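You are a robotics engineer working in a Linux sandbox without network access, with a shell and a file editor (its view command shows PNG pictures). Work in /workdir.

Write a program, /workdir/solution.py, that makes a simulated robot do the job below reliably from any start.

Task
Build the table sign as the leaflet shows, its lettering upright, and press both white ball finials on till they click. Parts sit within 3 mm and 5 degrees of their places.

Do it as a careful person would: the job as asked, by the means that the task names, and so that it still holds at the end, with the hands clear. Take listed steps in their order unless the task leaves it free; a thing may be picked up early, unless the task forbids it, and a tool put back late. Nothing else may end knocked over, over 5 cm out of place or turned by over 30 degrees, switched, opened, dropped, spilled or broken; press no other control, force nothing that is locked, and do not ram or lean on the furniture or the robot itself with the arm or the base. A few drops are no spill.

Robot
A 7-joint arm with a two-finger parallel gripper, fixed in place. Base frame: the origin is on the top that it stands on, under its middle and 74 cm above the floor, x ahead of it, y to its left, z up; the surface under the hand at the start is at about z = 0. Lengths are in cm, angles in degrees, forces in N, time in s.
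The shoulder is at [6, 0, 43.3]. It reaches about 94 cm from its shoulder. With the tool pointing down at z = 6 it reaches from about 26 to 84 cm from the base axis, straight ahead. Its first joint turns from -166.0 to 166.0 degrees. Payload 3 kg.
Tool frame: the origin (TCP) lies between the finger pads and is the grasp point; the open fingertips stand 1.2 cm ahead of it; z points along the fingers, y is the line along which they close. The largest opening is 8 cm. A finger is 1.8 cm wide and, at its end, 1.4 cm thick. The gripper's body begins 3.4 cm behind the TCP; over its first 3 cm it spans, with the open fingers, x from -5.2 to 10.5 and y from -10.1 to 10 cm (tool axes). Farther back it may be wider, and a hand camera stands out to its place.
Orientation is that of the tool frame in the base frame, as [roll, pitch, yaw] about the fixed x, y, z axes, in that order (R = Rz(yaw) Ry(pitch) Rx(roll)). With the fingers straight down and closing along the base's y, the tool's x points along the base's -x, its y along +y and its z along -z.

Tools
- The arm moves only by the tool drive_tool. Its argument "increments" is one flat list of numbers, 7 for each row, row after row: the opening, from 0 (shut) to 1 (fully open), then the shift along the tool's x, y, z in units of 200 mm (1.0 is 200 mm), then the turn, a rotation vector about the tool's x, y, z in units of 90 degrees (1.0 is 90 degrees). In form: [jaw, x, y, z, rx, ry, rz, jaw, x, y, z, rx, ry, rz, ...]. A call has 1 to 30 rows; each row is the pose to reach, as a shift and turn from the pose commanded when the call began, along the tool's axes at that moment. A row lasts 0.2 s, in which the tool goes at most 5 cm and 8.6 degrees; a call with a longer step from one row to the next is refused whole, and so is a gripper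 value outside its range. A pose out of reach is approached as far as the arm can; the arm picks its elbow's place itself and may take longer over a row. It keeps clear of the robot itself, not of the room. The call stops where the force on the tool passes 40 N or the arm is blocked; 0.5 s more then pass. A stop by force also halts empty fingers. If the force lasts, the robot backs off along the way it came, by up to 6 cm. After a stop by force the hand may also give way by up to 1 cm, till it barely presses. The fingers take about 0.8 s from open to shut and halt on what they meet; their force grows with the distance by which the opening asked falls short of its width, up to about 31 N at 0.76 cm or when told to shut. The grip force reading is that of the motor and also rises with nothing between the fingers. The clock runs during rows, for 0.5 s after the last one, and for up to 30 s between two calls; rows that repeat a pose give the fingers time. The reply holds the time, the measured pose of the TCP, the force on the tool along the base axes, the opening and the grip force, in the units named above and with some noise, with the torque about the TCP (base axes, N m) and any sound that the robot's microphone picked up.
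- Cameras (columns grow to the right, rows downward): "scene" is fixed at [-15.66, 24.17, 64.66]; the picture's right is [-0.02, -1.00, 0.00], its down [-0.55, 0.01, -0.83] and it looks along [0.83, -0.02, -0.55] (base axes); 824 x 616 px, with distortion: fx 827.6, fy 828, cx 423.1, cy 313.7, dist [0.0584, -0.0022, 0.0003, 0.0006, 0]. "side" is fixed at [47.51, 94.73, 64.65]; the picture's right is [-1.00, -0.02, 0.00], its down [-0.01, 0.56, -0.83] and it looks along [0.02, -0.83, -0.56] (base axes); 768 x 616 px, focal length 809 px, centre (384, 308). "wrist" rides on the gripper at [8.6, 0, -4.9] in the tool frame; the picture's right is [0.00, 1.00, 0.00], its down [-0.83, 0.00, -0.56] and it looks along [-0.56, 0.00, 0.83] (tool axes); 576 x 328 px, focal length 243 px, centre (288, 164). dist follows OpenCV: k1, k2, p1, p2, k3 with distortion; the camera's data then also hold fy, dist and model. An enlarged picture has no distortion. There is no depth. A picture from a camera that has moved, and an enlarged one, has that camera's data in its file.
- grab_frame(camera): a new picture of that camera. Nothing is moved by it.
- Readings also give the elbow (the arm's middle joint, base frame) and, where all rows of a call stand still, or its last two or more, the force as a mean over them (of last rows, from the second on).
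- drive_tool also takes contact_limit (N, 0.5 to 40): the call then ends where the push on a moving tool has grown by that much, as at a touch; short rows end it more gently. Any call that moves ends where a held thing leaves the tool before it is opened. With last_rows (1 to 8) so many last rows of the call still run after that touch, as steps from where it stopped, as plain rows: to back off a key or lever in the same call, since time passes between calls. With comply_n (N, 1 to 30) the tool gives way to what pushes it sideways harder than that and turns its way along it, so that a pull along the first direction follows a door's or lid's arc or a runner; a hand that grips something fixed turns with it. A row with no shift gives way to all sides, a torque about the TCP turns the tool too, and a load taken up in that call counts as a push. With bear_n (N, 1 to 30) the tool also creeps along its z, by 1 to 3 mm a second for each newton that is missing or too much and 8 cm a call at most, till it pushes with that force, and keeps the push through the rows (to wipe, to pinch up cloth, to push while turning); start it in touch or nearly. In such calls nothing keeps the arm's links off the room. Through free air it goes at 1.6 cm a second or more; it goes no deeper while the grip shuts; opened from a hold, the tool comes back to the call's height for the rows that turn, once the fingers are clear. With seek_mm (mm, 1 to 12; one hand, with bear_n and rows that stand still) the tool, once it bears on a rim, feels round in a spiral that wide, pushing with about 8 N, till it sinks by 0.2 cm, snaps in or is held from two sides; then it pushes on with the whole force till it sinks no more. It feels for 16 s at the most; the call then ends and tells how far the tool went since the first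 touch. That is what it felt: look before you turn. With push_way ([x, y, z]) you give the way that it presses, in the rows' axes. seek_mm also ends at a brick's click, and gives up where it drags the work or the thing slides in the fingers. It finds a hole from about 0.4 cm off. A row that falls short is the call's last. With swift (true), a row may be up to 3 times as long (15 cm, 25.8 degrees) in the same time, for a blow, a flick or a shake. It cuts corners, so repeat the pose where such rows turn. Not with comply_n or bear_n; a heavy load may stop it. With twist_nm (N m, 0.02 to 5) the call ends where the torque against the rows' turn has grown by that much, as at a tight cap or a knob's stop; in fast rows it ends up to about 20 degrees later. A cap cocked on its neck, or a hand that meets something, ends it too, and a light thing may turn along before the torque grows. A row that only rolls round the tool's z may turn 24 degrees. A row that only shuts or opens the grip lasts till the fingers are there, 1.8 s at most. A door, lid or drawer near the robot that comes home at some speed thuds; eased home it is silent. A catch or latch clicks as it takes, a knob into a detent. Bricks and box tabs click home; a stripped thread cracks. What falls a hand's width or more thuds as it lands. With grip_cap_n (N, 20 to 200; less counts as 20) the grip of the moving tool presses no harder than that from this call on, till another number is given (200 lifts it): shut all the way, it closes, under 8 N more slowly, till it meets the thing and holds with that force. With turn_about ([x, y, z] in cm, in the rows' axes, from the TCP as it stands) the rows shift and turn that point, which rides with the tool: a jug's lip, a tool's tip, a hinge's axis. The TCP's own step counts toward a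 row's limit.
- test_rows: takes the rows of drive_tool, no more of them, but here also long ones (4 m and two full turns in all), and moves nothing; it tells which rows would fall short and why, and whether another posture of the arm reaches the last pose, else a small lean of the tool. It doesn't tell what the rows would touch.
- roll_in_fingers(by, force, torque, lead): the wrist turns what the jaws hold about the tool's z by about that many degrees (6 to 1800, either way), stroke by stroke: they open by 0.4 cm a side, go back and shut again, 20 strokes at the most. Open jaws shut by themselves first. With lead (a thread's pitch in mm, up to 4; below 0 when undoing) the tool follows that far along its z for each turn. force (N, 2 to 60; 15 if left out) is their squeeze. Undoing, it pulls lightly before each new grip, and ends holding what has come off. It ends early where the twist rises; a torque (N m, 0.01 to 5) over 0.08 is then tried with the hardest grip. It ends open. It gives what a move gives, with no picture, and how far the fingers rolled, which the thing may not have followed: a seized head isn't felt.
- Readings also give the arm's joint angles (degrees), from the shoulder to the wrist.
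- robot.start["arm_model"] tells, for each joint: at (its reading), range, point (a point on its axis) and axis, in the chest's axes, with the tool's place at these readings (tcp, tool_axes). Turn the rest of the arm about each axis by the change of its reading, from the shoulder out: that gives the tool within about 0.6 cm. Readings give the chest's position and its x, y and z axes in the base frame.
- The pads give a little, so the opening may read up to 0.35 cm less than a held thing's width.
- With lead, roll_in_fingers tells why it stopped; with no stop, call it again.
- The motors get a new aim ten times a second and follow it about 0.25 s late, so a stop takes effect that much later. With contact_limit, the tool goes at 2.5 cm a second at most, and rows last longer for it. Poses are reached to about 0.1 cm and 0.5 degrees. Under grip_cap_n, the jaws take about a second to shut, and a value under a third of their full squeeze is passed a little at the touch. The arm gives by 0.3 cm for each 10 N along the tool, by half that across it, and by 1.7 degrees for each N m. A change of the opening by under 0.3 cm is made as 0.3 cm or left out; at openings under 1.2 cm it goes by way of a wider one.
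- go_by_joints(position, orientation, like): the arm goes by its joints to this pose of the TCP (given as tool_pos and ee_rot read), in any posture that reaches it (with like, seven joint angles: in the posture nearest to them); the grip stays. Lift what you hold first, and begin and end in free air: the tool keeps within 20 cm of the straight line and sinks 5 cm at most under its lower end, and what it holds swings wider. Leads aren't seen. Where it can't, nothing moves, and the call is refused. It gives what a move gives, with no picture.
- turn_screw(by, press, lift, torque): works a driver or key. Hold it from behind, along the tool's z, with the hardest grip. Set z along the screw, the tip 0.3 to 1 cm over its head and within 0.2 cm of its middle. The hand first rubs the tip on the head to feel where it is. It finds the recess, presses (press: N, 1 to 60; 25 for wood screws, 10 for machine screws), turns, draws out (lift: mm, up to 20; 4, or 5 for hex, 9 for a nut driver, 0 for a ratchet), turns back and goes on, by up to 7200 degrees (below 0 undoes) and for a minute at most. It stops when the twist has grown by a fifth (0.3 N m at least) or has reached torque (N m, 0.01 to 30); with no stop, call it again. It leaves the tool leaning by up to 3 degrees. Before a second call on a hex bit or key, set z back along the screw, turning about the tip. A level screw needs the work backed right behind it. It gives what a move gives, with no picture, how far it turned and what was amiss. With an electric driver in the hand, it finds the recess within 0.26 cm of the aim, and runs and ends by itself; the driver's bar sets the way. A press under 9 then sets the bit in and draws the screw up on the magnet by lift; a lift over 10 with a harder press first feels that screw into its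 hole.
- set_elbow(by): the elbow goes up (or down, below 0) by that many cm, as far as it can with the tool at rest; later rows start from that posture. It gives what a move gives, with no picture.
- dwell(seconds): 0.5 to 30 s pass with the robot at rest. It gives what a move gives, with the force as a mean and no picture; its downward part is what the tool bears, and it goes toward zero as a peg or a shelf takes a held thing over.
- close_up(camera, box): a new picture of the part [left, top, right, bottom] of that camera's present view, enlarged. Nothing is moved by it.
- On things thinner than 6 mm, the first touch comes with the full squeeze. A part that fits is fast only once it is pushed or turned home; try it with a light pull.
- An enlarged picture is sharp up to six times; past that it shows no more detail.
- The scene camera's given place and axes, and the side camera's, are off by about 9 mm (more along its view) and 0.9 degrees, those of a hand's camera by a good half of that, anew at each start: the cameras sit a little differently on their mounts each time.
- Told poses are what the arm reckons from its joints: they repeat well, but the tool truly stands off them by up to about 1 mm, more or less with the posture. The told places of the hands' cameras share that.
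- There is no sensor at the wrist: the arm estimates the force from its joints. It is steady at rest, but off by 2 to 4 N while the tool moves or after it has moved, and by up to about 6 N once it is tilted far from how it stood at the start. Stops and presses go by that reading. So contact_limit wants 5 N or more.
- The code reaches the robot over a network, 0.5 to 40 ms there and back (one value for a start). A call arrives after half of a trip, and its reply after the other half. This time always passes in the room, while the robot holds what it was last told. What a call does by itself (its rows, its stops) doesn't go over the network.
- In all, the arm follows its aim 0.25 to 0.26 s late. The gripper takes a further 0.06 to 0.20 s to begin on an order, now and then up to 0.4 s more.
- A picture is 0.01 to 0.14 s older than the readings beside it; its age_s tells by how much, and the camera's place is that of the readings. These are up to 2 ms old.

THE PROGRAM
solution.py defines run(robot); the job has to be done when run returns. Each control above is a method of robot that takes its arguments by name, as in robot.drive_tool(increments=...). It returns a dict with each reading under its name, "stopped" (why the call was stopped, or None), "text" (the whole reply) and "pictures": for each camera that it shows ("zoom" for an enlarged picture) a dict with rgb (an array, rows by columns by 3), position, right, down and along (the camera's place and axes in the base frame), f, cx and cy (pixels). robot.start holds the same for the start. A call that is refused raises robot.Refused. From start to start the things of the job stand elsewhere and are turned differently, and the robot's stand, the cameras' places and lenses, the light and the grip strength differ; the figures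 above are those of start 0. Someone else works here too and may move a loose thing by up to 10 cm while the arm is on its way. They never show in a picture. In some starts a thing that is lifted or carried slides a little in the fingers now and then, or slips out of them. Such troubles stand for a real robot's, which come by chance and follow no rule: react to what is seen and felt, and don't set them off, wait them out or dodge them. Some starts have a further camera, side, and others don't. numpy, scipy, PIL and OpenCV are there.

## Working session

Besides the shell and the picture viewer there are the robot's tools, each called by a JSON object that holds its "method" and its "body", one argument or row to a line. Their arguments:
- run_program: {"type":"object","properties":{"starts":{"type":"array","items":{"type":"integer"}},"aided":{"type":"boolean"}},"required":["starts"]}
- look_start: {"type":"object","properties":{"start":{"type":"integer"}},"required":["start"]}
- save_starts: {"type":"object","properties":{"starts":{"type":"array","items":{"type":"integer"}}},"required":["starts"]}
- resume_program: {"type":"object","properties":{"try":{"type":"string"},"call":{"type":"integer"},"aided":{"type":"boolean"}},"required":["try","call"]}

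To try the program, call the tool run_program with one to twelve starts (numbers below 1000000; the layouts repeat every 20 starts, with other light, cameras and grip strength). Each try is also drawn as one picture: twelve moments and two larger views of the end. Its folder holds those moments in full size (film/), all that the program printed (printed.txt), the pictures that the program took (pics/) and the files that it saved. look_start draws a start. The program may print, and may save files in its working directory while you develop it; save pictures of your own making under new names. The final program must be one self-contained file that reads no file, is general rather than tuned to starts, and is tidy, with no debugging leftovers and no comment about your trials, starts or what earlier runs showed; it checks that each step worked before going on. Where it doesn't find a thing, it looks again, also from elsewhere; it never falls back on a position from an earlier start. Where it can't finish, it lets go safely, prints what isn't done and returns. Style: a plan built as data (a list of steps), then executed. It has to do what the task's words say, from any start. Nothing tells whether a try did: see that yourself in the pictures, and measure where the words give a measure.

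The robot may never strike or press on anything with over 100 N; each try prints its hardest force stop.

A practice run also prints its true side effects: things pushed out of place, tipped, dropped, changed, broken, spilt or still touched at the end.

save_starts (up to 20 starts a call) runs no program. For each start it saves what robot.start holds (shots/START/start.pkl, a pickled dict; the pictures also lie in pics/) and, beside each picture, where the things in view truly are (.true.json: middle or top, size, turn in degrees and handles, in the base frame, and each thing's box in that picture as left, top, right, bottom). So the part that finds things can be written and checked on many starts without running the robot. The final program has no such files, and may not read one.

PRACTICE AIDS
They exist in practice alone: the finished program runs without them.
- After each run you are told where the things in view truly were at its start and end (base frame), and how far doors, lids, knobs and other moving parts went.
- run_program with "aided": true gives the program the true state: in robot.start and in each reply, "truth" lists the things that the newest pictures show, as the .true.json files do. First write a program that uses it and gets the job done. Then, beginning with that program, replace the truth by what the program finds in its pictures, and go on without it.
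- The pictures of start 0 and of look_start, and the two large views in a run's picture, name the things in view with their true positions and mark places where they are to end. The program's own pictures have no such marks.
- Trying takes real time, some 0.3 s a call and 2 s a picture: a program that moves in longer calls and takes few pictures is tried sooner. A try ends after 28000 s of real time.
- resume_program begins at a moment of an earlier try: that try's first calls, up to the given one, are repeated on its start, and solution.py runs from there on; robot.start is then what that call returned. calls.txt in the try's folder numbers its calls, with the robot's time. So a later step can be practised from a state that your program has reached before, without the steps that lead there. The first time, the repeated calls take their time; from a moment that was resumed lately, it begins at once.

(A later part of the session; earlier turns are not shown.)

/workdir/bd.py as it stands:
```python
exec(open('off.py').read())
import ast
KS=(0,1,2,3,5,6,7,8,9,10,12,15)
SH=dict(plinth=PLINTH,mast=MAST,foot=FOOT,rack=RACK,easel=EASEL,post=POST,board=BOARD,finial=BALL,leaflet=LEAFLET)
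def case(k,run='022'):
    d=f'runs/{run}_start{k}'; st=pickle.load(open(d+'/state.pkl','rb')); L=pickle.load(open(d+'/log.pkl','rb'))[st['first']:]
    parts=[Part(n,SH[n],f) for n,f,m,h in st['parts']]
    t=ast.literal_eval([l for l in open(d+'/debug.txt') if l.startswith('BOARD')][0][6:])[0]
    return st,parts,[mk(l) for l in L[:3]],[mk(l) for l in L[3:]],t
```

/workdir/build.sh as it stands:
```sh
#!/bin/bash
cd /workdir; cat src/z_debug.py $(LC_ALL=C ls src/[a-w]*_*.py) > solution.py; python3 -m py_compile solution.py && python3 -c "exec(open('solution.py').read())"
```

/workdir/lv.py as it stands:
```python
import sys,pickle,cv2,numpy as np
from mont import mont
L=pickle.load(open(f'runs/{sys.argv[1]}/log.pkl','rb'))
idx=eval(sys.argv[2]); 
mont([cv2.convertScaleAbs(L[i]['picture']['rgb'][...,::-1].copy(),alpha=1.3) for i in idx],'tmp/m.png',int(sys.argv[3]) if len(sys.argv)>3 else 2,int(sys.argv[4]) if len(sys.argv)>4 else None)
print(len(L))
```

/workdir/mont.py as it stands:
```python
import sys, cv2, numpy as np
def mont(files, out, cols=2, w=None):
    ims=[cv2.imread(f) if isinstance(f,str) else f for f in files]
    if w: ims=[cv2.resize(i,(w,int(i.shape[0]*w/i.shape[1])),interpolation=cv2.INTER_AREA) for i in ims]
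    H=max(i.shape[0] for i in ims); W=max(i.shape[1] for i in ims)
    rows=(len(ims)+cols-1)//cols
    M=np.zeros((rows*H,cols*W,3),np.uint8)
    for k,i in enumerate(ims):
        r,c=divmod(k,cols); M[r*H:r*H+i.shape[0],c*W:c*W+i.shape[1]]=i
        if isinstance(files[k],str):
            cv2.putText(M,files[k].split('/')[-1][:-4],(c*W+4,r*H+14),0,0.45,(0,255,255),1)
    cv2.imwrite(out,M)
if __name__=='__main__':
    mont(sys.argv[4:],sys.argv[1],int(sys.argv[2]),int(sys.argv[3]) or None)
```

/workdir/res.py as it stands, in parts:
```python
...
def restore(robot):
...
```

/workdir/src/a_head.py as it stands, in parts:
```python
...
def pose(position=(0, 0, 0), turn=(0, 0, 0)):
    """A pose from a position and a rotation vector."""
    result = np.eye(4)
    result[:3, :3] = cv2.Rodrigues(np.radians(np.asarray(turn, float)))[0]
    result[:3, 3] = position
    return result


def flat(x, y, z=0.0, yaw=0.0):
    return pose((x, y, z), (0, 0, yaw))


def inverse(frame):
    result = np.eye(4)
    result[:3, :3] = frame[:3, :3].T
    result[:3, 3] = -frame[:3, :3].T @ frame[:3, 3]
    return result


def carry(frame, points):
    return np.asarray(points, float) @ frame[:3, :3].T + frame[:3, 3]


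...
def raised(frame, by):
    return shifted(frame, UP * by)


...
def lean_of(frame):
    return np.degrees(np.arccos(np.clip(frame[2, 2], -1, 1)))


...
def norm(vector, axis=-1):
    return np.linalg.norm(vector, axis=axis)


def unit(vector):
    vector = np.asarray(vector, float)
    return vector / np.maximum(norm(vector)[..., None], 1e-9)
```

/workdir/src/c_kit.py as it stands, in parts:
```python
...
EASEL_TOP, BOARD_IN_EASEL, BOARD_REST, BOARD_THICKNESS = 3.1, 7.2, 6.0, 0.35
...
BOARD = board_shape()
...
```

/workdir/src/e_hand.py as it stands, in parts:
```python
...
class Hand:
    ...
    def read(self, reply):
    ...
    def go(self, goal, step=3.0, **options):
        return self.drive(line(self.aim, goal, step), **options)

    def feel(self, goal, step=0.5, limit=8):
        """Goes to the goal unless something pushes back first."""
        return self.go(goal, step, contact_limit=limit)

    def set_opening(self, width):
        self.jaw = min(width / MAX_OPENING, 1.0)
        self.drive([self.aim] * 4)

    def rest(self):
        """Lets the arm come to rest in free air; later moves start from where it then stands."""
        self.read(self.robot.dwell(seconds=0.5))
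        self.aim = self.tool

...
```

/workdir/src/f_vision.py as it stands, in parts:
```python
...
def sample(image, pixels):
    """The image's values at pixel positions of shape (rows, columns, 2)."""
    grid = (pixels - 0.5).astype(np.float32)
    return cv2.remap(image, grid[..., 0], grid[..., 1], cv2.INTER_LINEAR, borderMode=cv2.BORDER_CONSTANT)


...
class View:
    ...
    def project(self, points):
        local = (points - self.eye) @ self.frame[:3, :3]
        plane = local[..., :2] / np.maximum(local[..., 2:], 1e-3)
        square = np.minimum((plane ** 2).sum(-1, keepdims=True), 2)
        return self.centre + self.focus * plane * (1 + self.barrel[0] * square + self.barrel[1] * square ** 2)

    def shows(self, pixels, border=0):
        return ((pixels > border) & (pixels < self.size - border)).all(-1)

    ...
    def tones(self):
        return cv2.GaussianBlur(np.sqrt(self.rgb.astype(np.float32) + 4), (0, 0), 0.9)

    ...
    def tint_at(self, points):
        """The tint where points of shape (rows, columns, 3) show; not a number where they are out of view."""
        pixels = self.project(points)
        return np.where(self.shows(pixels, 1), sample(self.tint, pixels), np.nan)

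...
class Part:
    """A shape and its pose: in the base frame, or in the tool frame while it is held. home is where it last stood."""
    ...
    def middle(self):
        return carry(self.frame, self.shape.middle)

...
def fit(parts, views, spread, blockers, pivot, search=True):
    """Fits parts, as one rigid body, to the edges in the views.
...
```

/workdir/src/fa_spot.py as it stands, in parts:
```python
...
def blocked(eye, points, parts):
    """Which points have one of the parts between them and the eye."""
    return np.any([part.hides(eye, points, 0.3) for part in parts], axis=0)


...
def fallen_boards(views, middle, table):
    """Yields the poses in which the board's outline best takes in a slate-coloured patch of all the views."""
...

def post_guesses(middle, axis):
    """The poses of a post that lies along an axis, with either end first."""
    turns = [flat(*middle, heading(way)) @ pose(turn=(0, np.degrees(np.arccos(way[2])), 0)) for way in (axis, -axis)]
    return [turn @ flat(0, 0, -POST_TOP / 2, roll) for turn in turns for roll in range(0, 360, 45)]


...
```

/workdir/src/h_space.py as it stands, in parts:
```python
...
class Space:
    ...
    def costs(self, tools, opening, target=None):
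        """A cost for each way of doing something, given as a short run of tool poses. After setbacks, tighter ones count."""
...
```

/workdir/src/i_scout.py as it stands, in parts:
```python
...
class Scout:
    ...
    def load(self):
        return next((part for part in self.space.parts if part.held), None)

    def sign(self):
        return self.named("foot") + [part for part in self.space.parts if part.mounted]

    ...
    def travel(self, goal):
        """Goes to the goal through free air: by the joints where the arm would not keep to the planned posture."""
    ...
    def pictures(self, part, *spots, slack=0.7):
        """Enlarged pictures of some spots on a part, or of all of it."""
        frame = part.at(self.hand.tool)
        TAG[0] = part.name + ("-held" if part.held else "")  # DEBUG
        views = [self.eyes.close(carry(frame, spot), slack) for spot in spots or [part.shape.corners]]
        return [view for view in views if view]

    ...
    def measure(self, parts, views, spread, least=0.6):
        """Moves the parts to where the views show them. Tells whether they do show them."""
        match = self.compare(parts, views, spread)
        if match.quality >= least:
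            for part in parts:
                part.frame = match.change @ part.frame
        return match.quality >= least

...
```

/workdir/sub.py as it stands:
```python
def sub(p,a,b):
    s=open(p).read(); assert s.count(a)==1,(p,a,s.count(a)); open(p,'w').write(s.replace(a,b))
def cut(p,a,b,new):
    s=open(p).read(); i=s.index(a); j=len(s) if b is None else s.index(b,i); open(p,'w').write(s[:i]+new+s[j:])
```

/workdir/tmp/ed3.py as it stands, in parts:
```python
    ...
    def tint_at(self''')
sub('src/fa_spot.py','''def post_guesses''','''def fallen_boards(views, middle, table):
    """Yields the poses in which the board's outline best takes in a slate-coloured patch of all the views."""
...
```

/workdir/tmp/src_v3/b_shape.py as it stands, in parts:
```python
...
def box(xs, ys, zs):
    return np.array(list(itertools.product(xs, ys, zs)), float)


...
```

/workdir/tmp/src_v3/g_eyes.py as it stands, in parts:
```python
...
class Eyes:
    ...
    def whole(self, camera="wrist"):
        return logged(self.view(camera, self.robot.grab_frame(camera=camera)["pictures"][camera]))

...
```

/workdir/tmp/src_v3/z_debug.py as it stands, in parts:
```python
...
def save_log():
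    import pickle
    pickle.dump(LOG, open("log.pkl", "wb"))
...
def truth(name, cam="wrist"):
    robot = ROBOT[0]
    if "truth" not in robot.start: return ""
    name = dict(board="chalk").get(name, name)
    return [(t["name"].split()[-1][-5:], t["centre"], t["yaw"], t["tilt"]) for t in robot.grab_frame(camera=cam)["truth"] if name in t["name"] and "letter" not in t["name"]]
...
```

View /workdir/tmp/m.png

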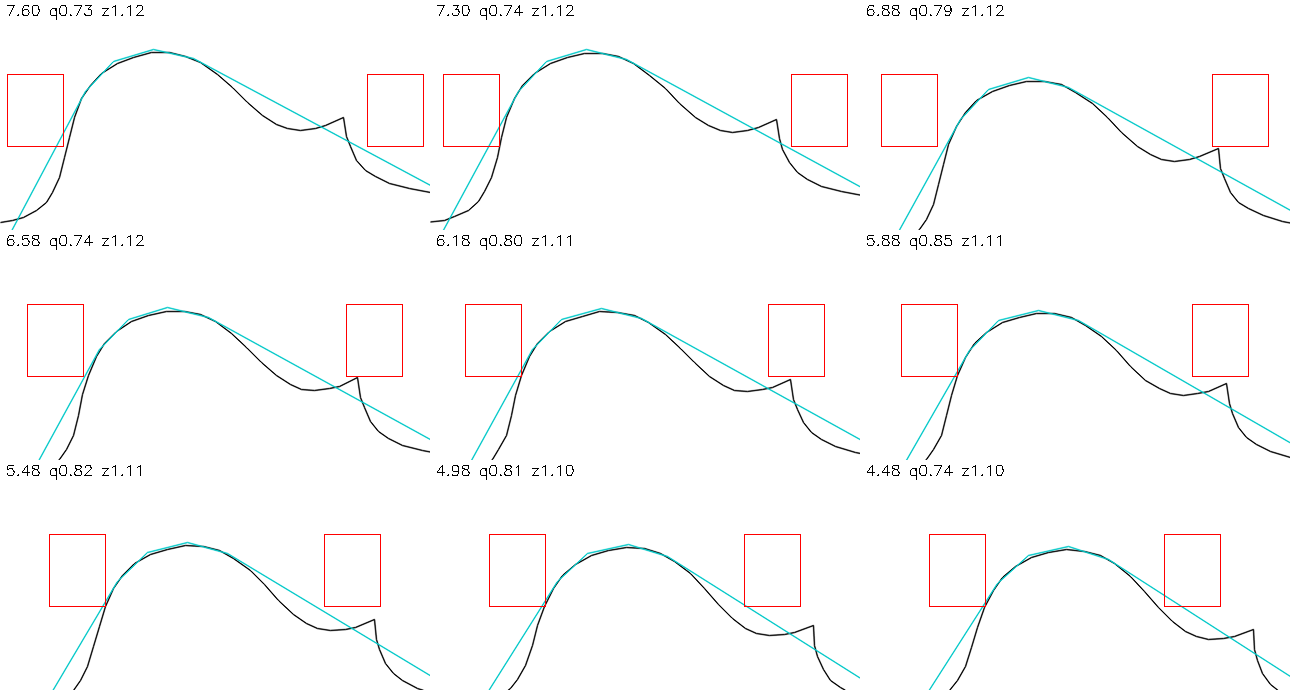

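```bash
cd /workdir && cat > tmp/ed4.py <<'EOF'
from sub import *
sub('src/fa_spot.py','''def post_guesses''','''def by_lettering(frame, views, others):
    """The board's pose, turned about its faces' normal so that the wavy line lies under the word."""
    word, wave = box(np.linspace(-4, 4, 17), (0,), (-0.8, -0.3, 0.2)), box(np.linspace(-2.5, 2.5, 21), (0,), (-2.7, -2.5, -2.3))
    turns, scores = [frame @ pose(turn=(0, angle, 0)) for angle in (0, 90, 180, 270)], np.zeros(4)
    for view, (k, turn) in itertools.product(views, enumerate(turns)):
        facing = unit(view.eye - frame[:3, 3]) @ frame[:3, 1]
        face = turn @ pose((0, np.sign(facing) * BOARD_THICKNESS / 2, 0))
        for patch, weight in ((word, 1), (wave, 2), (-wave, -2)):
            points = carry(face, patch)
            points = points[view.shows(view.project(points), 1) & ~blocked(view.eye, points, others)]
            if len(points) > 5:
                scores[k] += weight * abs(facing) * np.log(sample(view.tones[..., 0], view.project(points)[None])).mean()
    debug("lettering", (scores - scores.max()).round(2))  # DEBUG
    return turns[scores.argmax()]


def post_guesses''')
EOF
PYTHONPATH=. python3 tmp/ed4.py && cat > t15.py <<'EOF'
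exec(open('bd.py').read())
import time,sys
def debug(*a): print('    ',*a)
out={}
for k in KS:
    st,parts,W,C,t=case(k)
    steps = np.arange(-10, 11, 2.0)
    points = np.vstack([carry(p.frame, box(steps, steps, [0])) for p in parts if p.name in("foot", "rack", "easel")])
    table=np.nanmedian(np.concatenate([v.tint_at(points[None])[0][~blocked(v.eye, points, parts)] for v in W]))
    mid=st['missing'][0][1][:3,3]
    for f in fallen_boards(W,mid,table):
        if norm(f[:3,3]-t[1])<3: break
    b=Part('board',BOARD,f); m=fit([b],C,(1,1,1,5,5,8),parts,b.middle()); f=m.change@f
    f=by_lettering(f,C,parts); out[k]=f
    print(k,t,'q %.2f'%m.quality,f[:3,3].round(2),'lean %.0f'%lean_of(f),'slope %.0f'%np.degrees(np.arccos(abs(f[2,1]))))
pickle.dump(out,open('tmp/boards.pkl','wb'))
EOF
python3 t15.py
```

```text
     board lead 0.45 [75.2 41.2  1.9]
     lettering [-3.41 -3.41  0.   -1.48]
0 ('board', [75.5, 41.6, 2.0], 38.0, 88) q 0.81 [75.45 41.65  2.04] lean 88 slope 16
     board lead 0.66 [51.5 16.2  7.8]
     lettering [-1.25 -1.61 -1.11  0.  ]
1 ('board', [51.5, 16.1, 7.7], -106.0, 44) q 0.72 [51.47 16.04  7.64] lean 44 slope 90
     board lead 0.65 [ 37.4 -21.8   2.8]
     lettering [ 0.   -3.69 -5.55 -0.55]
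2 ('board', [37.6, -21.4, 2.7], 175.0, 70) q 0.80 [ 37.5  -21.45   2.87] lean 97 slope 21
     board lead 0.68 [27.3 31.7  7.4]
     lettering [ 0.   -1.06 -1.51 -1.23]
3 ('board', [27.5, 31.6, 7.2], -90.0, 0) q 0.89 [27.43 31.58  7.17] lean 0 slope 90
     board lead 0.82 [22.3 46.1  0.1]
     lettering [-1.16 -3.   -3.17  0.  ]
5 ('board', [22.3, 46.1, 0.2], -103.0, 90) q 0.86 [22.29 46.16  0.22] lean 90 slope 0
     board lead 0.62 [24.4 37.1  3.1]
     lettering [-1.   -2.62 -2.85  0.  ]
6 ('board', [24.3, 36.9, 3.2], -148.0, 67) q 0.61 [24.34 37.06  3.19] lean 67 slope 25
     board lead 0.78 [  8.2 -61.7   2.2]
     lettering [ 0.   -1.48 -2.9  -2.76]
7 ('board', [8.2, -61.9, 2.1], -152.0, 84) q 0.80 [  8.16 -61.86   2.03] lean 84 slope 15
     board lead 0.78 [33.3 -4.6  2.8]
     lettering [-25.43 -32.29   0.    -0.98]
8 ('board', [33.2, -4.4, 3.2], 168.0, 90) q 0.74 [33.23 -4.38  3.01] lean 90 slope 0
     board lead 0.77 [36.7  1.1  3.5]
     lettering [ 0.   -1.25 -3.14 -3.31]
9 ('board', [36.4, 1.1, 3.3], -131.0, 90) q 0.60 [36.4   1.12  3.07] lean 89 slope 1
     board lead 0.55 [15.2 16.   6.1]
     lettering [-1.18 -6.98 -2.32  0.  ]
10 ('board', [15.1, 15.9, 6.4], 89.0, 169) q 0.85 [15.07 16.02  6.21] lean 11 slope 81
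     board lead 0.66 [13.4 51.7  2.4]
     lettering [ 0.   -3.16 -6.71 -4.65]
12 ('board', [13.2, 51.6, 2.4], -114.0, 84) q 0.50 [12.94 51.43  2.43] lean 84 slope 18
     board lead 0.73 [13.9 46.5 10.4]
     lettering [-2.15 -1.97 -0.59  0.  ]
15 ('board', [14.5, 46.6, 10.3], 177.0, 4) q 0.91 [14.44 46.62 10.38] lean 4 slope 89
```

```bash
cd /workdir && cat > tmp/ed4.py <<'EOF'
from sub import *
cut('src/fa_spot.py','def by_lettering','def post_guesses','''def by_lettering(frame, views, others):
    """The board's pose, turned in its plane so that the white word runs level and the pink wave lies under it."""
    steps = np.arange(-4.4, 4.5, 0.1)
    grid = box(steps, (0,), steps)
    white, pink = np.zeros((2, len(grid)))
    for view in views:
        facing = unit(view.eye - frame[:3, 3]) @ frame[:3, 1]
        points = carry(frame, grid + (0, np.sign(facing) * BOARD_THICKNESS / 2, 0))
        seen = view.shows(view.project(points), 1) & ~blocked(view.eye, points, others)
        if seen.any():
            light = np.log(sample(view.tones, view.project(points[seen])[None])[0])
            light = abs(facing) * (light - np.median(light, axis=0))
            white[seen] += light[:, 1]
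            pink[seen] += light[:, 0] - light[:, 1]
    turns, scores = [pose(turn=(0, angle, 0)) for angle in (0, 90, 180, 270)], []
    for turn in turns:
        x, _, z = carry(inverse(turn), grid).T
        ends, wave = (np.abs(x) > 3) & (np.abs(z) < 1.2), (np.abs(x) < 2.6) & (np.abs(z + 2.5) < 0.5)
        scores.append(white[ends].mean() + (white + 6 * pink)[wave].mean())
    debug("lettering", np.round(scores, 2))  # DEBUG
    return frame @ turns[np.argmax(scores)]


''')
EOF
PYTHONPATH=. python3 tmp/ed4.py && python3 t15.py | grep -v lead
```

```text
     lettering [0.61 0.44 1.8  0.71]
0 ('board', [75.5, 41.6, 2.0], 38.0, 88) q 0.81 [75.45 41.65  2.04] lean 88 slope 16
     lettering [0.34 0.34 0.34 1.04]
1 ('board', [51.5, 16.1, 7.7], -106.0, 44) q 0.72 [51.47 16.04  7.64] lean 44 slope 90
     lettering [0.56 0.47 0.25 1.61]
2 ('board', [37.6, -21.4, 2.7], 175.0, 70) q 0.80 [ 37.5  -21.45   2.87] lean 70 slope 21
     lettering [1.11 0.33 0.35 0.27]
3 ('board', [27.5, 31.6, 7.2], -90.0, 0) q 0.89 [27.43 31.58  7.17] lean 0 slope 90
     lettering [0.74 0.57 0.42 1.63]
5 ('board', [22.3, 46.1, 0.2], -103.0, 90) q 0.86 [22.29 46.16  0.22] lean 90 slope 0
     lettering [0.45 0.57 0.31 1.69]
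6 ('board', [24.3, 36.9, 3.2], -148.0, 67) q 0.61 [24.34 37.06  3.19] lean 67 slope 25
     lettering [1.62 0.58 0.54 0.46]
7 ('board', [8.2, -61.9, 2.1], -152.0, 84) q 0.80 [  8.16 -61.86   2.03] lean 84 slope 15
     lettering [ 0.44 -0.    0.91  0.6 ]
8 ('board', [33.2, -4.4, 3.2], 168.0, 90) q 0.74 [33.23 -4.38  3.01] lean 90 slope 0
     lettering [1.85 0.75 0.65 0.43]
9 ('board', [36.4, 1.1, 3.3], -131.0, 90) q 0.60 [36.4   1.12  3.07] lean 89 slope 1
     lettering [ 0.08  0.02 -0.    0.01]
10 ('board', [15.1, 15.9, 6.4], 89.0, 169) q 0.85 [15.07 16.02  6.21] lean 83 slope 81
     lettering [1.49 0.54 0.52 0.39]
12 ('board', [13.2, 51.6, 2.4], -114.0, 84) q 0.50 [12.94 51.43  2.43] lean 84 slope 18
     lettering [0.29 0.23 0.3  1.12]
15 ('board', [14.5, 46.6, 10.3], 177.0, 4) q 0.91 [14.44 46.62 10.38] lean 4 slope 89
```

```bash
cd /workdir && python3 - <<'EOF'
from sub import *
sub('src/fa_spot.py','~blocked(view.eye, points, others)\n        if seen','~blocked(view.eye, points + unit(view.eye - points), others)\n        if seen')
import pickle
B=pickle.load(open('tmp/boards.pkl','rb'))
open('y3.py','w').write('''
def pinch(up, quarter, side, alpha, beta=28, t0=5.0, c0=0.2, depth=0.8):
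    q = pose(turn=(0, 90 * quarter, 0))[:3, :3]
    c = q @ (np.array([np.cos(np.radians(beta)), 0, -np.sin(np.radians(beta))]) * (side, 1, 1))
    t = q @ (np.array([np.sin(np.radians(beta)), 0, np.cos(np.radians(beta))]) * (side, 1, 1))
    n = np.array([0, up, 0.0]); a = np.radians(alpha)
    z = -np.cos(a) * n - np.sin(a) * t; x = np.cos(a) * t - np.sin(a) * n
    g = np.eye(4); g[:3, :3] = np.array([x, np.cross(z, x), z]).T
    g[:3, 3] = c0 * c + t0 * t + 0.9 * x - (1.2 - depth) * z
    return g
def run(robot):
    b = restore(robot); hand = b.hand
    f = np.array(%r); f[2, 3] = 3.27
    board = Part("board", BOARD, f)
    b.space.parts.append(board); b.missing = []
    ways = []
    for quarter, side in itertools.product(range(4), (-1, 1)):
        g = pinch(np.sign(f[2, 1]), quarter, side, 20)
        tool = board.frame @ g
        ways.append((b.space.costs([[raised(tool, 6), tool]], 8, board)[0], (quarter, side), g))
    debug("ways", [(round(w[0]), w[1]) for w in ways])
    g = min(ways, key=lambda w: w[0])[2]
    hand.set_opening(8)
    b.travel(raised(board.frame @ g, 6))
    b.measure([board], b.pictures(board), (0.2, 0.2, 0.05, 0.3, 0.3, 1), 0.45)
    goal = board.frame @ g
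    hand.feel(goal); hand.rest(); hand.go(goal)
    for w in (7.6, 7.25, 6.9, 6.55, 6.2, 0):
        hand.set_opening(w); hand.rest()
        r = robot.dwell(seconds=0.5)
        v = b.eyes.whole()
        debug("W", w, hand.opening, r["gripper_force"], r["contact_force"], truth("board"))
    for up in (0.5, 2, 8):
        hand.go(raised(hand.aim, up), 0.5); hand.rest()
        debug("lift", up, hand.opening, truth("board"))
    b.eyes.whole()
    robot.dwell(seconds=10); hand.rest()
    debug("later", hand.opening, truth("board"))
    save_log()
'''%B[8].round(4).tolist())
EOF
python3 res.py 022_start8 y3.py
```

```text
(no output)
```

{"method": "resume_program", "body": {
  "try": "022_start8",
  "call": 288,
  "aided": true
}}

```text
start 8: the program ran to its end; ended at 459 s after 71 calls; force stops 0; side effects: none; picture: runs/025_start8/film.png
truly, at the start (base frame, cm): terrazzo sign foot middle [35.6, 17.5, 1.6], turned 82.0 degrees; grooved post middle [51.5, 29.8, 8.0], turned -45.0 degrees; grooved post middle [56.0, 25.3, 8.0], turned -45.0 degrees; treats chalkboard middle [35.0, -3.9, 7.2], turned -135.0 degrees; white ball finial middle [34.1, -11.5, 1.1], turned -89.0 degrees; white ball finial middle [27.2, -1.5, 1.1], turned -21.0 degrees; leaflet middle [65.9, 10.0, 13.3], turned -149.0 degrees
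truly, at the end (base frame, cm): terrazzo sign foot middle [35.6, 17.5, 1.6], turned 82.0 degrees; grooved post middle [34.6, 10.9, 8.7], turned -99.0 degrees; grooved post middle [36.6, 24.0, 8.7], turned 82.0 degrees; treats chalkboard middle [32.9, -4.0, 3.2], turned 173.0 degrees; white ball finial middle [34.1, -11.5, 1.1], turned -85.0 degrees; white ball finial middle [26.9, -1.3, 1.1], turned -19.0 degrees; pink letter block middle [13.6, -15.1, 1.5], turned -135.0 degrees; yellow letter block middle [9.2, -9.9, 1.5], turned -45.0 degrees; red letter block middle [9.7, -19.6, 1.5], turned 45.0 degrees; leaflet middle [65.9, 10.0, 13.3], turned -149.0 degrees; purple letter block middle [5.1, -14.7, 1.5], turned -135.0 degrees
```

```bash
cd /workdir && grep "^W\|^lift\|^later\|^ways\|^fit" runs/025_start8/debug.txt; python3 lv.py 025_start8 "[-7,-5,-2,-1]"
```

```text
ways [(528, (0, -1)), (511, (0, 1)), (509, (1, -1)), (545, (1, 1)), (511, (2, -1)), (536, (2, 1)), (1053, (3, -1)), (1070, (3, 1))]
fit ['board']  q 0.92 [ 0.04 -0.02 -0.14] [-0.1 -0.3 -0.1] -> ([33.27, -4.4, 3.13], [89.7, -9.3, -9.4]) n496 L3
W 7.6 7.62 0.4 [-0.1, 0.3, 4.6] [('board', [33.2, -4.4, 3.2], 168.0, 90)]
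W 7.25 7.28 0.2 [-0.2, -1.5, 7.0] [('board', [33.2, -4.4, 3.2], 168.0, 90)]
W 6.9 6.84 20.3 [1.0, 0.0, -1.0] [('board', [33.2, -4.4, 3.2], 168.0, 90)]
W 6.55 6.84 20.3 [1.0, -0.1, -0.8] [('board', [33.2, -4.4, 3.2], 168.0, 90)]
W 6.2 6.84 20.6 [0.9, -0.2, -0.8] [('board', [33.2, -4.4, 3.2], 168.0, 90)]
W 0 6.84 20.3 [1.0, -0.2, -0.7] [('board', [33.2, -4.4, 3.2], 168.0, 90)]
lift 0.5 6.8 [('board', [33.2, -4.3, 3.3], 168.0, 88)]
lift 2 0.0 [('board', [32.9, -4.0, 3.2], 173.0, 90)]
lift 8 0.0 [('board', [32.9, -4.0, 3.2], 173.0, 90)]
later 0.0 [('board', [32.9, -4.0, 3.2], 173.0, 90)]
10
```

View /workdir/tmp/m.png

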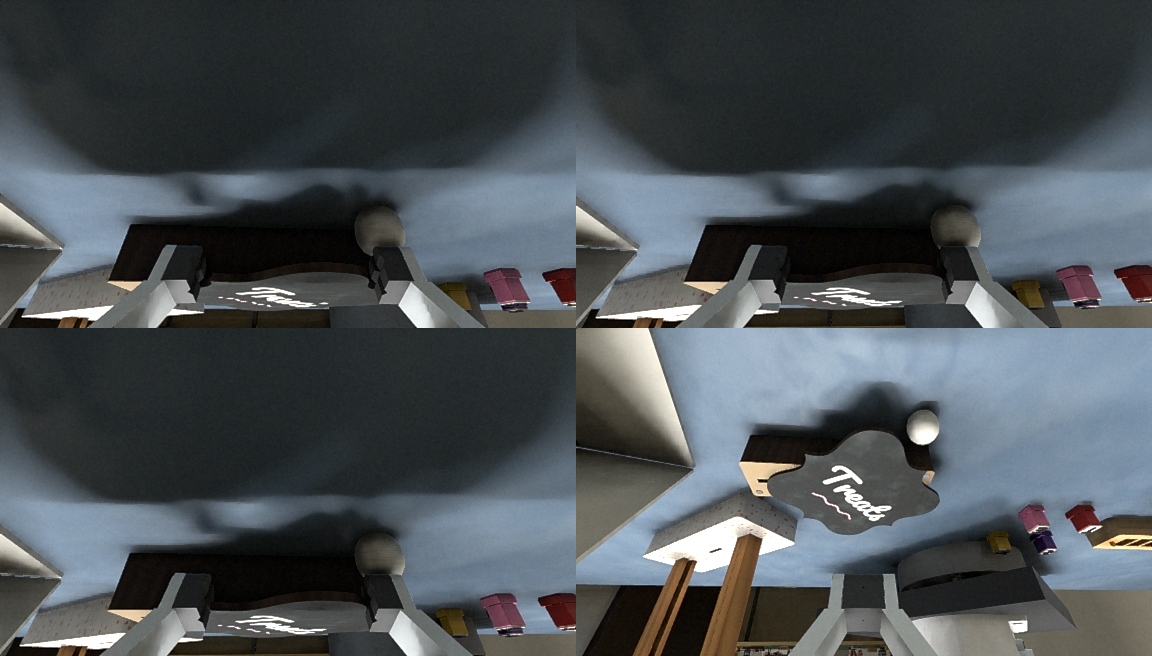

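```bash
cd /workdir && python3 - <<'EOF'
import pickle,cv2,numpy as np
from mont import mont
ims=[]
for r in ('022_start5','022_start8'):
    L=pickle.load(open(f'runs/{r}/log.pkl','rb'))
    ims+=[cv2.convertScaleAbs(l['picture']['rgb'][...,::-1].copy(),alpha=2.6) for l in L if l['tag'].startswith('finger')][:2]
mont(ims,'tmp/m.png',2)
EOF
grep -h "gripper_force\|grip" runs/022_start5/printed.txt | head -3
```

```text
(no output)
```

View /workdir/tmp/m.png

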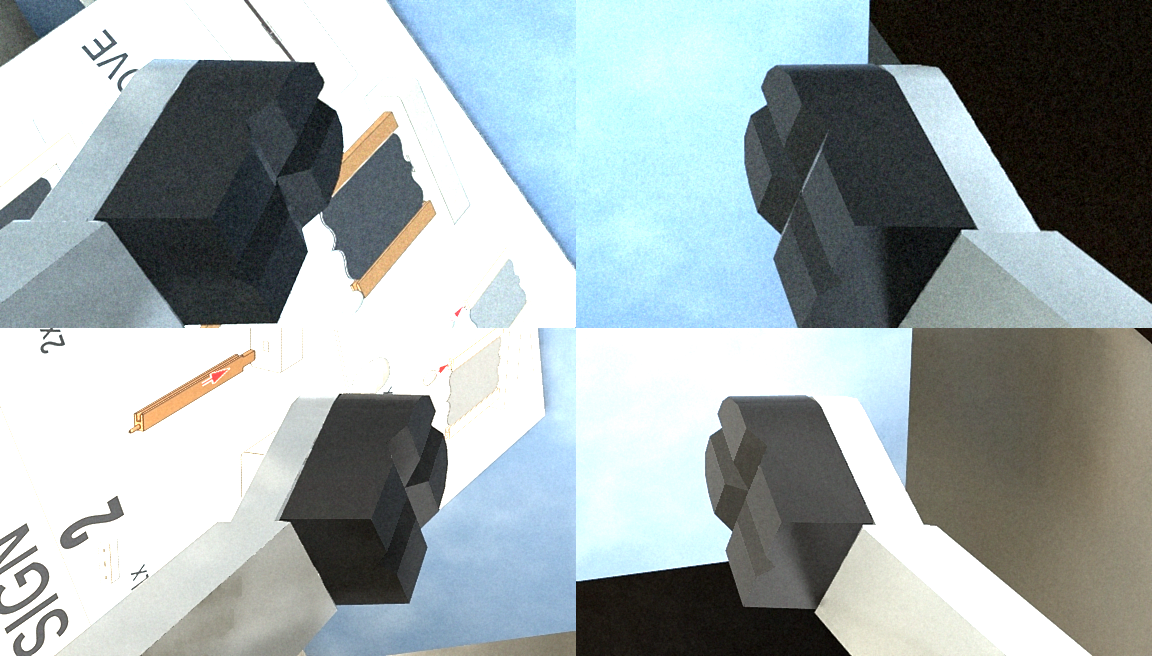

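```bash
cd /workdir && python3 - <<'EOF'
s=open('y3.py').read()
s=s[:s.index('def run(robot)')]+'''
def relocate(b, board):
    t = truth("board", "scene") or truth("board")
    board.frame = pose((t[0][1][0], t[0][1][1], 0.18)) @ flat(0, 0, 0, t[0][2] + 103) @ pose(turn=(-75.1, -59.5, 59.2))
def run(robot):
    b = restore(robot); hand = b.hand
    board = Part("board", BOARD, np.eye(4))
    b.space.parts.append(board); b.missing = []
    for alpha, beta, t0, c0, lift in VARS:
        relocate(b, board)
        ways = []
        for quarter, side in itertools.product(range(4), (-1, 1)):
            g = pinch(np.sign(board.frame[2, 1]), quarter, side, alpha, beta, t0, c0, 0.1)
            tool = board.frame @ g
            cost = b.space.costs([[raised(tool, 6), raised(tool, 0.3)]], 8, board)[0]
            ways.append((cost - 1000 * (cost > 1000) + 3 * norm((2 * board.frame - tool)[:2, 3] - (16, 42)), (quarter, side), g))
        debug("ways", [(round(w[0]), w[1]) for w in ways])
        g = min(ways, key=lambda w: w[0])[2]
        hand.set_opening(8)
        b.travel(raised(board.frame @ g, 6))
        b.measure([board], b.pictures(board), (0.2, 0.2, 0.02, 0.1, 0.1, 1), 0.45)
        goal = board.frame @ g
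        hand.go(raised(goal, 1.0)); hand.rest(); hand.go(raised(goal, 1.0))
        hand.feel(raised(goal, -0.6), 0.1, 5); hand.rest()
        hand.go(raised(hand.aim, lift)); hand.rest()
        hand.set_opening(0); r = robot.dwell(seconds=1.0); hand.rest()
        debug("W", alpha, beta, t0, round(hand.tool[2, 3], 2), hand.opening, r["gripper_force"], r["contact_force"], truth("board"))
        b.eyes.whole()
        if hand.opening > 1:
            for up in (0.5, 1, 2, 3, 4, 4):
                hand.go(raised(hand.aim, up), 0.5); hand.rest()
                debug("lift", up, hand.opening, truth("board", "scene"))
                if hand.opening < 1: break
            else:
                robot.dwell(seconds=10); hand.rest()
                debug("later", hand.opening, truth("board", "scene")); b.eyes.whole(); b.eyes.whole("scene")
                break
        hand.set_opening(8); hand.go(raised(hand.aim, 8)); hand.rest()
    save_log()
VARS = [(0, 28, 5.35, 0.33, 0.0), (0, 22, 5.2, 0.9, 0.0), (0, 34, 4.9, -0.25, 0.0), (10, 28, 5.2, 0.33, 0.0), (0, 45, 5.3, 0, 0.0)]
'''
open('y4.py','w').write(s)
EOF
python3 res.py 022_start5 y4.py
```

```text
(no output)
```

{"method": "resume_program", "body": {
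  "try": "022_start5",
  "call": 175,
  "aided": true
}}

```text
start 5: the program ran to its end; ended at 404 s after 137 calls; force stops 4, the hardest at 53 N; side effects: none; picture: runs/026_start5/film.png
truly, at the start (base frame, cm): terrazzo sign foot middle [15.5, 56.9, 1.6], turned -144.0 degrees; grooved post middle [20.3, 77.5, 8.0], turned 0.0 degrees; grooved post middle [26.7, 77.5, 8.0], turned 0.0 degrees; treats chalkboard middle [32.5, 42.0, 7.2], turned -90.0 degrees; white ball finial middle [19.1, 69.6, 1.1], turned 70.0 degrees; white ball finial middle [24.7, 30.8, 1.1], turned -38.0 degrees; yellow letter block middle [18.5, 19.5, 1.5], turned 0.0 degrees
truly, at the end (base frame, cm): terrazzo sign foot middle [14.5, 57.8, 1.6], turned -149.0 degrees; grooved post middle [20.1, 61.3, 8.7], turned 31.0 degrees; grooved post middle [8.8, 54.4, 8.7], turned -148.0 degrees; treats chalkboard middle [15.0, 44.7, 0.2], turned -112.0 degrees; white ball finial middle [19.1, 69.6, 1.1], turned 70.0 degrees; white ball finial middle [24.7, 30.8, 1.1], turned -38.0 degrees; yellow letter block middle [18.5, 19.5, 1.5], turned 0.0 degrees; pink letter block middle [25.3, 19.0, 1.5], turned -90.0 degrees; red letter block middle [25.7, 13.0, 1.5], turned 90.0 degrees; leaflet middle [50.9, 74.6, 13.3], turned -79.0 degrees
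```

```bash
cd /workdir && grep "^W\|^lift\|^later\|^ways\|^fit" runs/026_start5/debug.txt
```

```text
ways [(47, (0, -1)), (49, (0, 1)), (41, (1, -1)), (523, (1, 1)), (521, (2, -1)), (32, (2, 1)), (39, (3, -1)), (49, (3, 1))]
fit ['board']  q 0.92 [-0.05 -0.02 -0.01] [ 0.   0.1 -0. ] -> ([22.25, 46.08, 0.17], [-75.0, -59.4, 59.2]) n571 L3
W 0 28 5.35 4.1 0.0 19.1 [0.3, -0.6, -0.9] [('board', [22.3, 46.1, 0.2], -103.0, 90)]
ways [(53, (0, -1)), (44, (0, 1)), (36, (1, -1)), (524, (1, 1)), (18, (2, -1)), (31, (2, 1)), (39, (3, -1)), (49, (3, 1))]
fit ['board']  q 0.92 [-0.03 -0.01 -0.03] [0.1 0.1 0. ] -> ([22.27, 46.09, 0.15], [-75.0, -59.5, 59.2]) n497 L5
W 0 22 5.2 1.26 0.0 21.2 [-0.3, -1.7, -0.2] [('board', [19.8, 46.2, 0.2], -121.0, 90)]
ways [(46, (0, -1)), (44, (0, 1)), (542, (1, -1)), (14, (1, 1)), (20, (2, -1)), (37, (2, 1)), (40, (3, -1)), (40, (3, 1))]
fit ['board']  q 0.90 [ 0.03 -0.05 -0.02] [0.1 0.1 0.3] -> ([19.83, 46.15, 0.16], [-81.2, -46.1, 45.8]) n554 L7
W 0 34 4.9 1.24 0.0 20.9 [1.5, -2.4, 0.7] [('board', [17.0, 46.1, 0.2], -124.0, 90)]
ways [(68, (0, -1)), (20, (0, 1)), (539, (1, -1)), (21, (1, 1)), (530, (2, -1)), (46, (2, 1)), (50, (3, -1)), (75, (3, 1))]
fit ['board']  q 0.95 [-0.06  0.04 -0.02] [0.  0.  0.8] -> ([16.94, 46.14, 0.16], [-82.0, -44.2, 43.9]) n236 L9
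W 10 28 5.2 6.96 0.0 20.5 [0.3, -1.6, 1.2] [('board', [17.0, 46.1, 0.2], -124.0, 90)]
ways [(44, (0, -1)), (549, (0, 1)), (549, (1, -1)), (23, (1, 1)), (23, (2, -1)), (38, (2, 1)), (38, (3, -1)), (44, (3, 1))]
fit ['board']  q 0.92 [ 0.02 -0.02 -0.03] [0.1 0.1 0.7] -> ([17.02, 46.08, 0.15], [-82.0, -44.1, 43.8]) n488 L11
W 0 45 5.3 1.24 0.0 20.7 [0.2, -0.8, -0.1] [('board', [15.0, 44.7, 0.2], -112.0, 90)]
```

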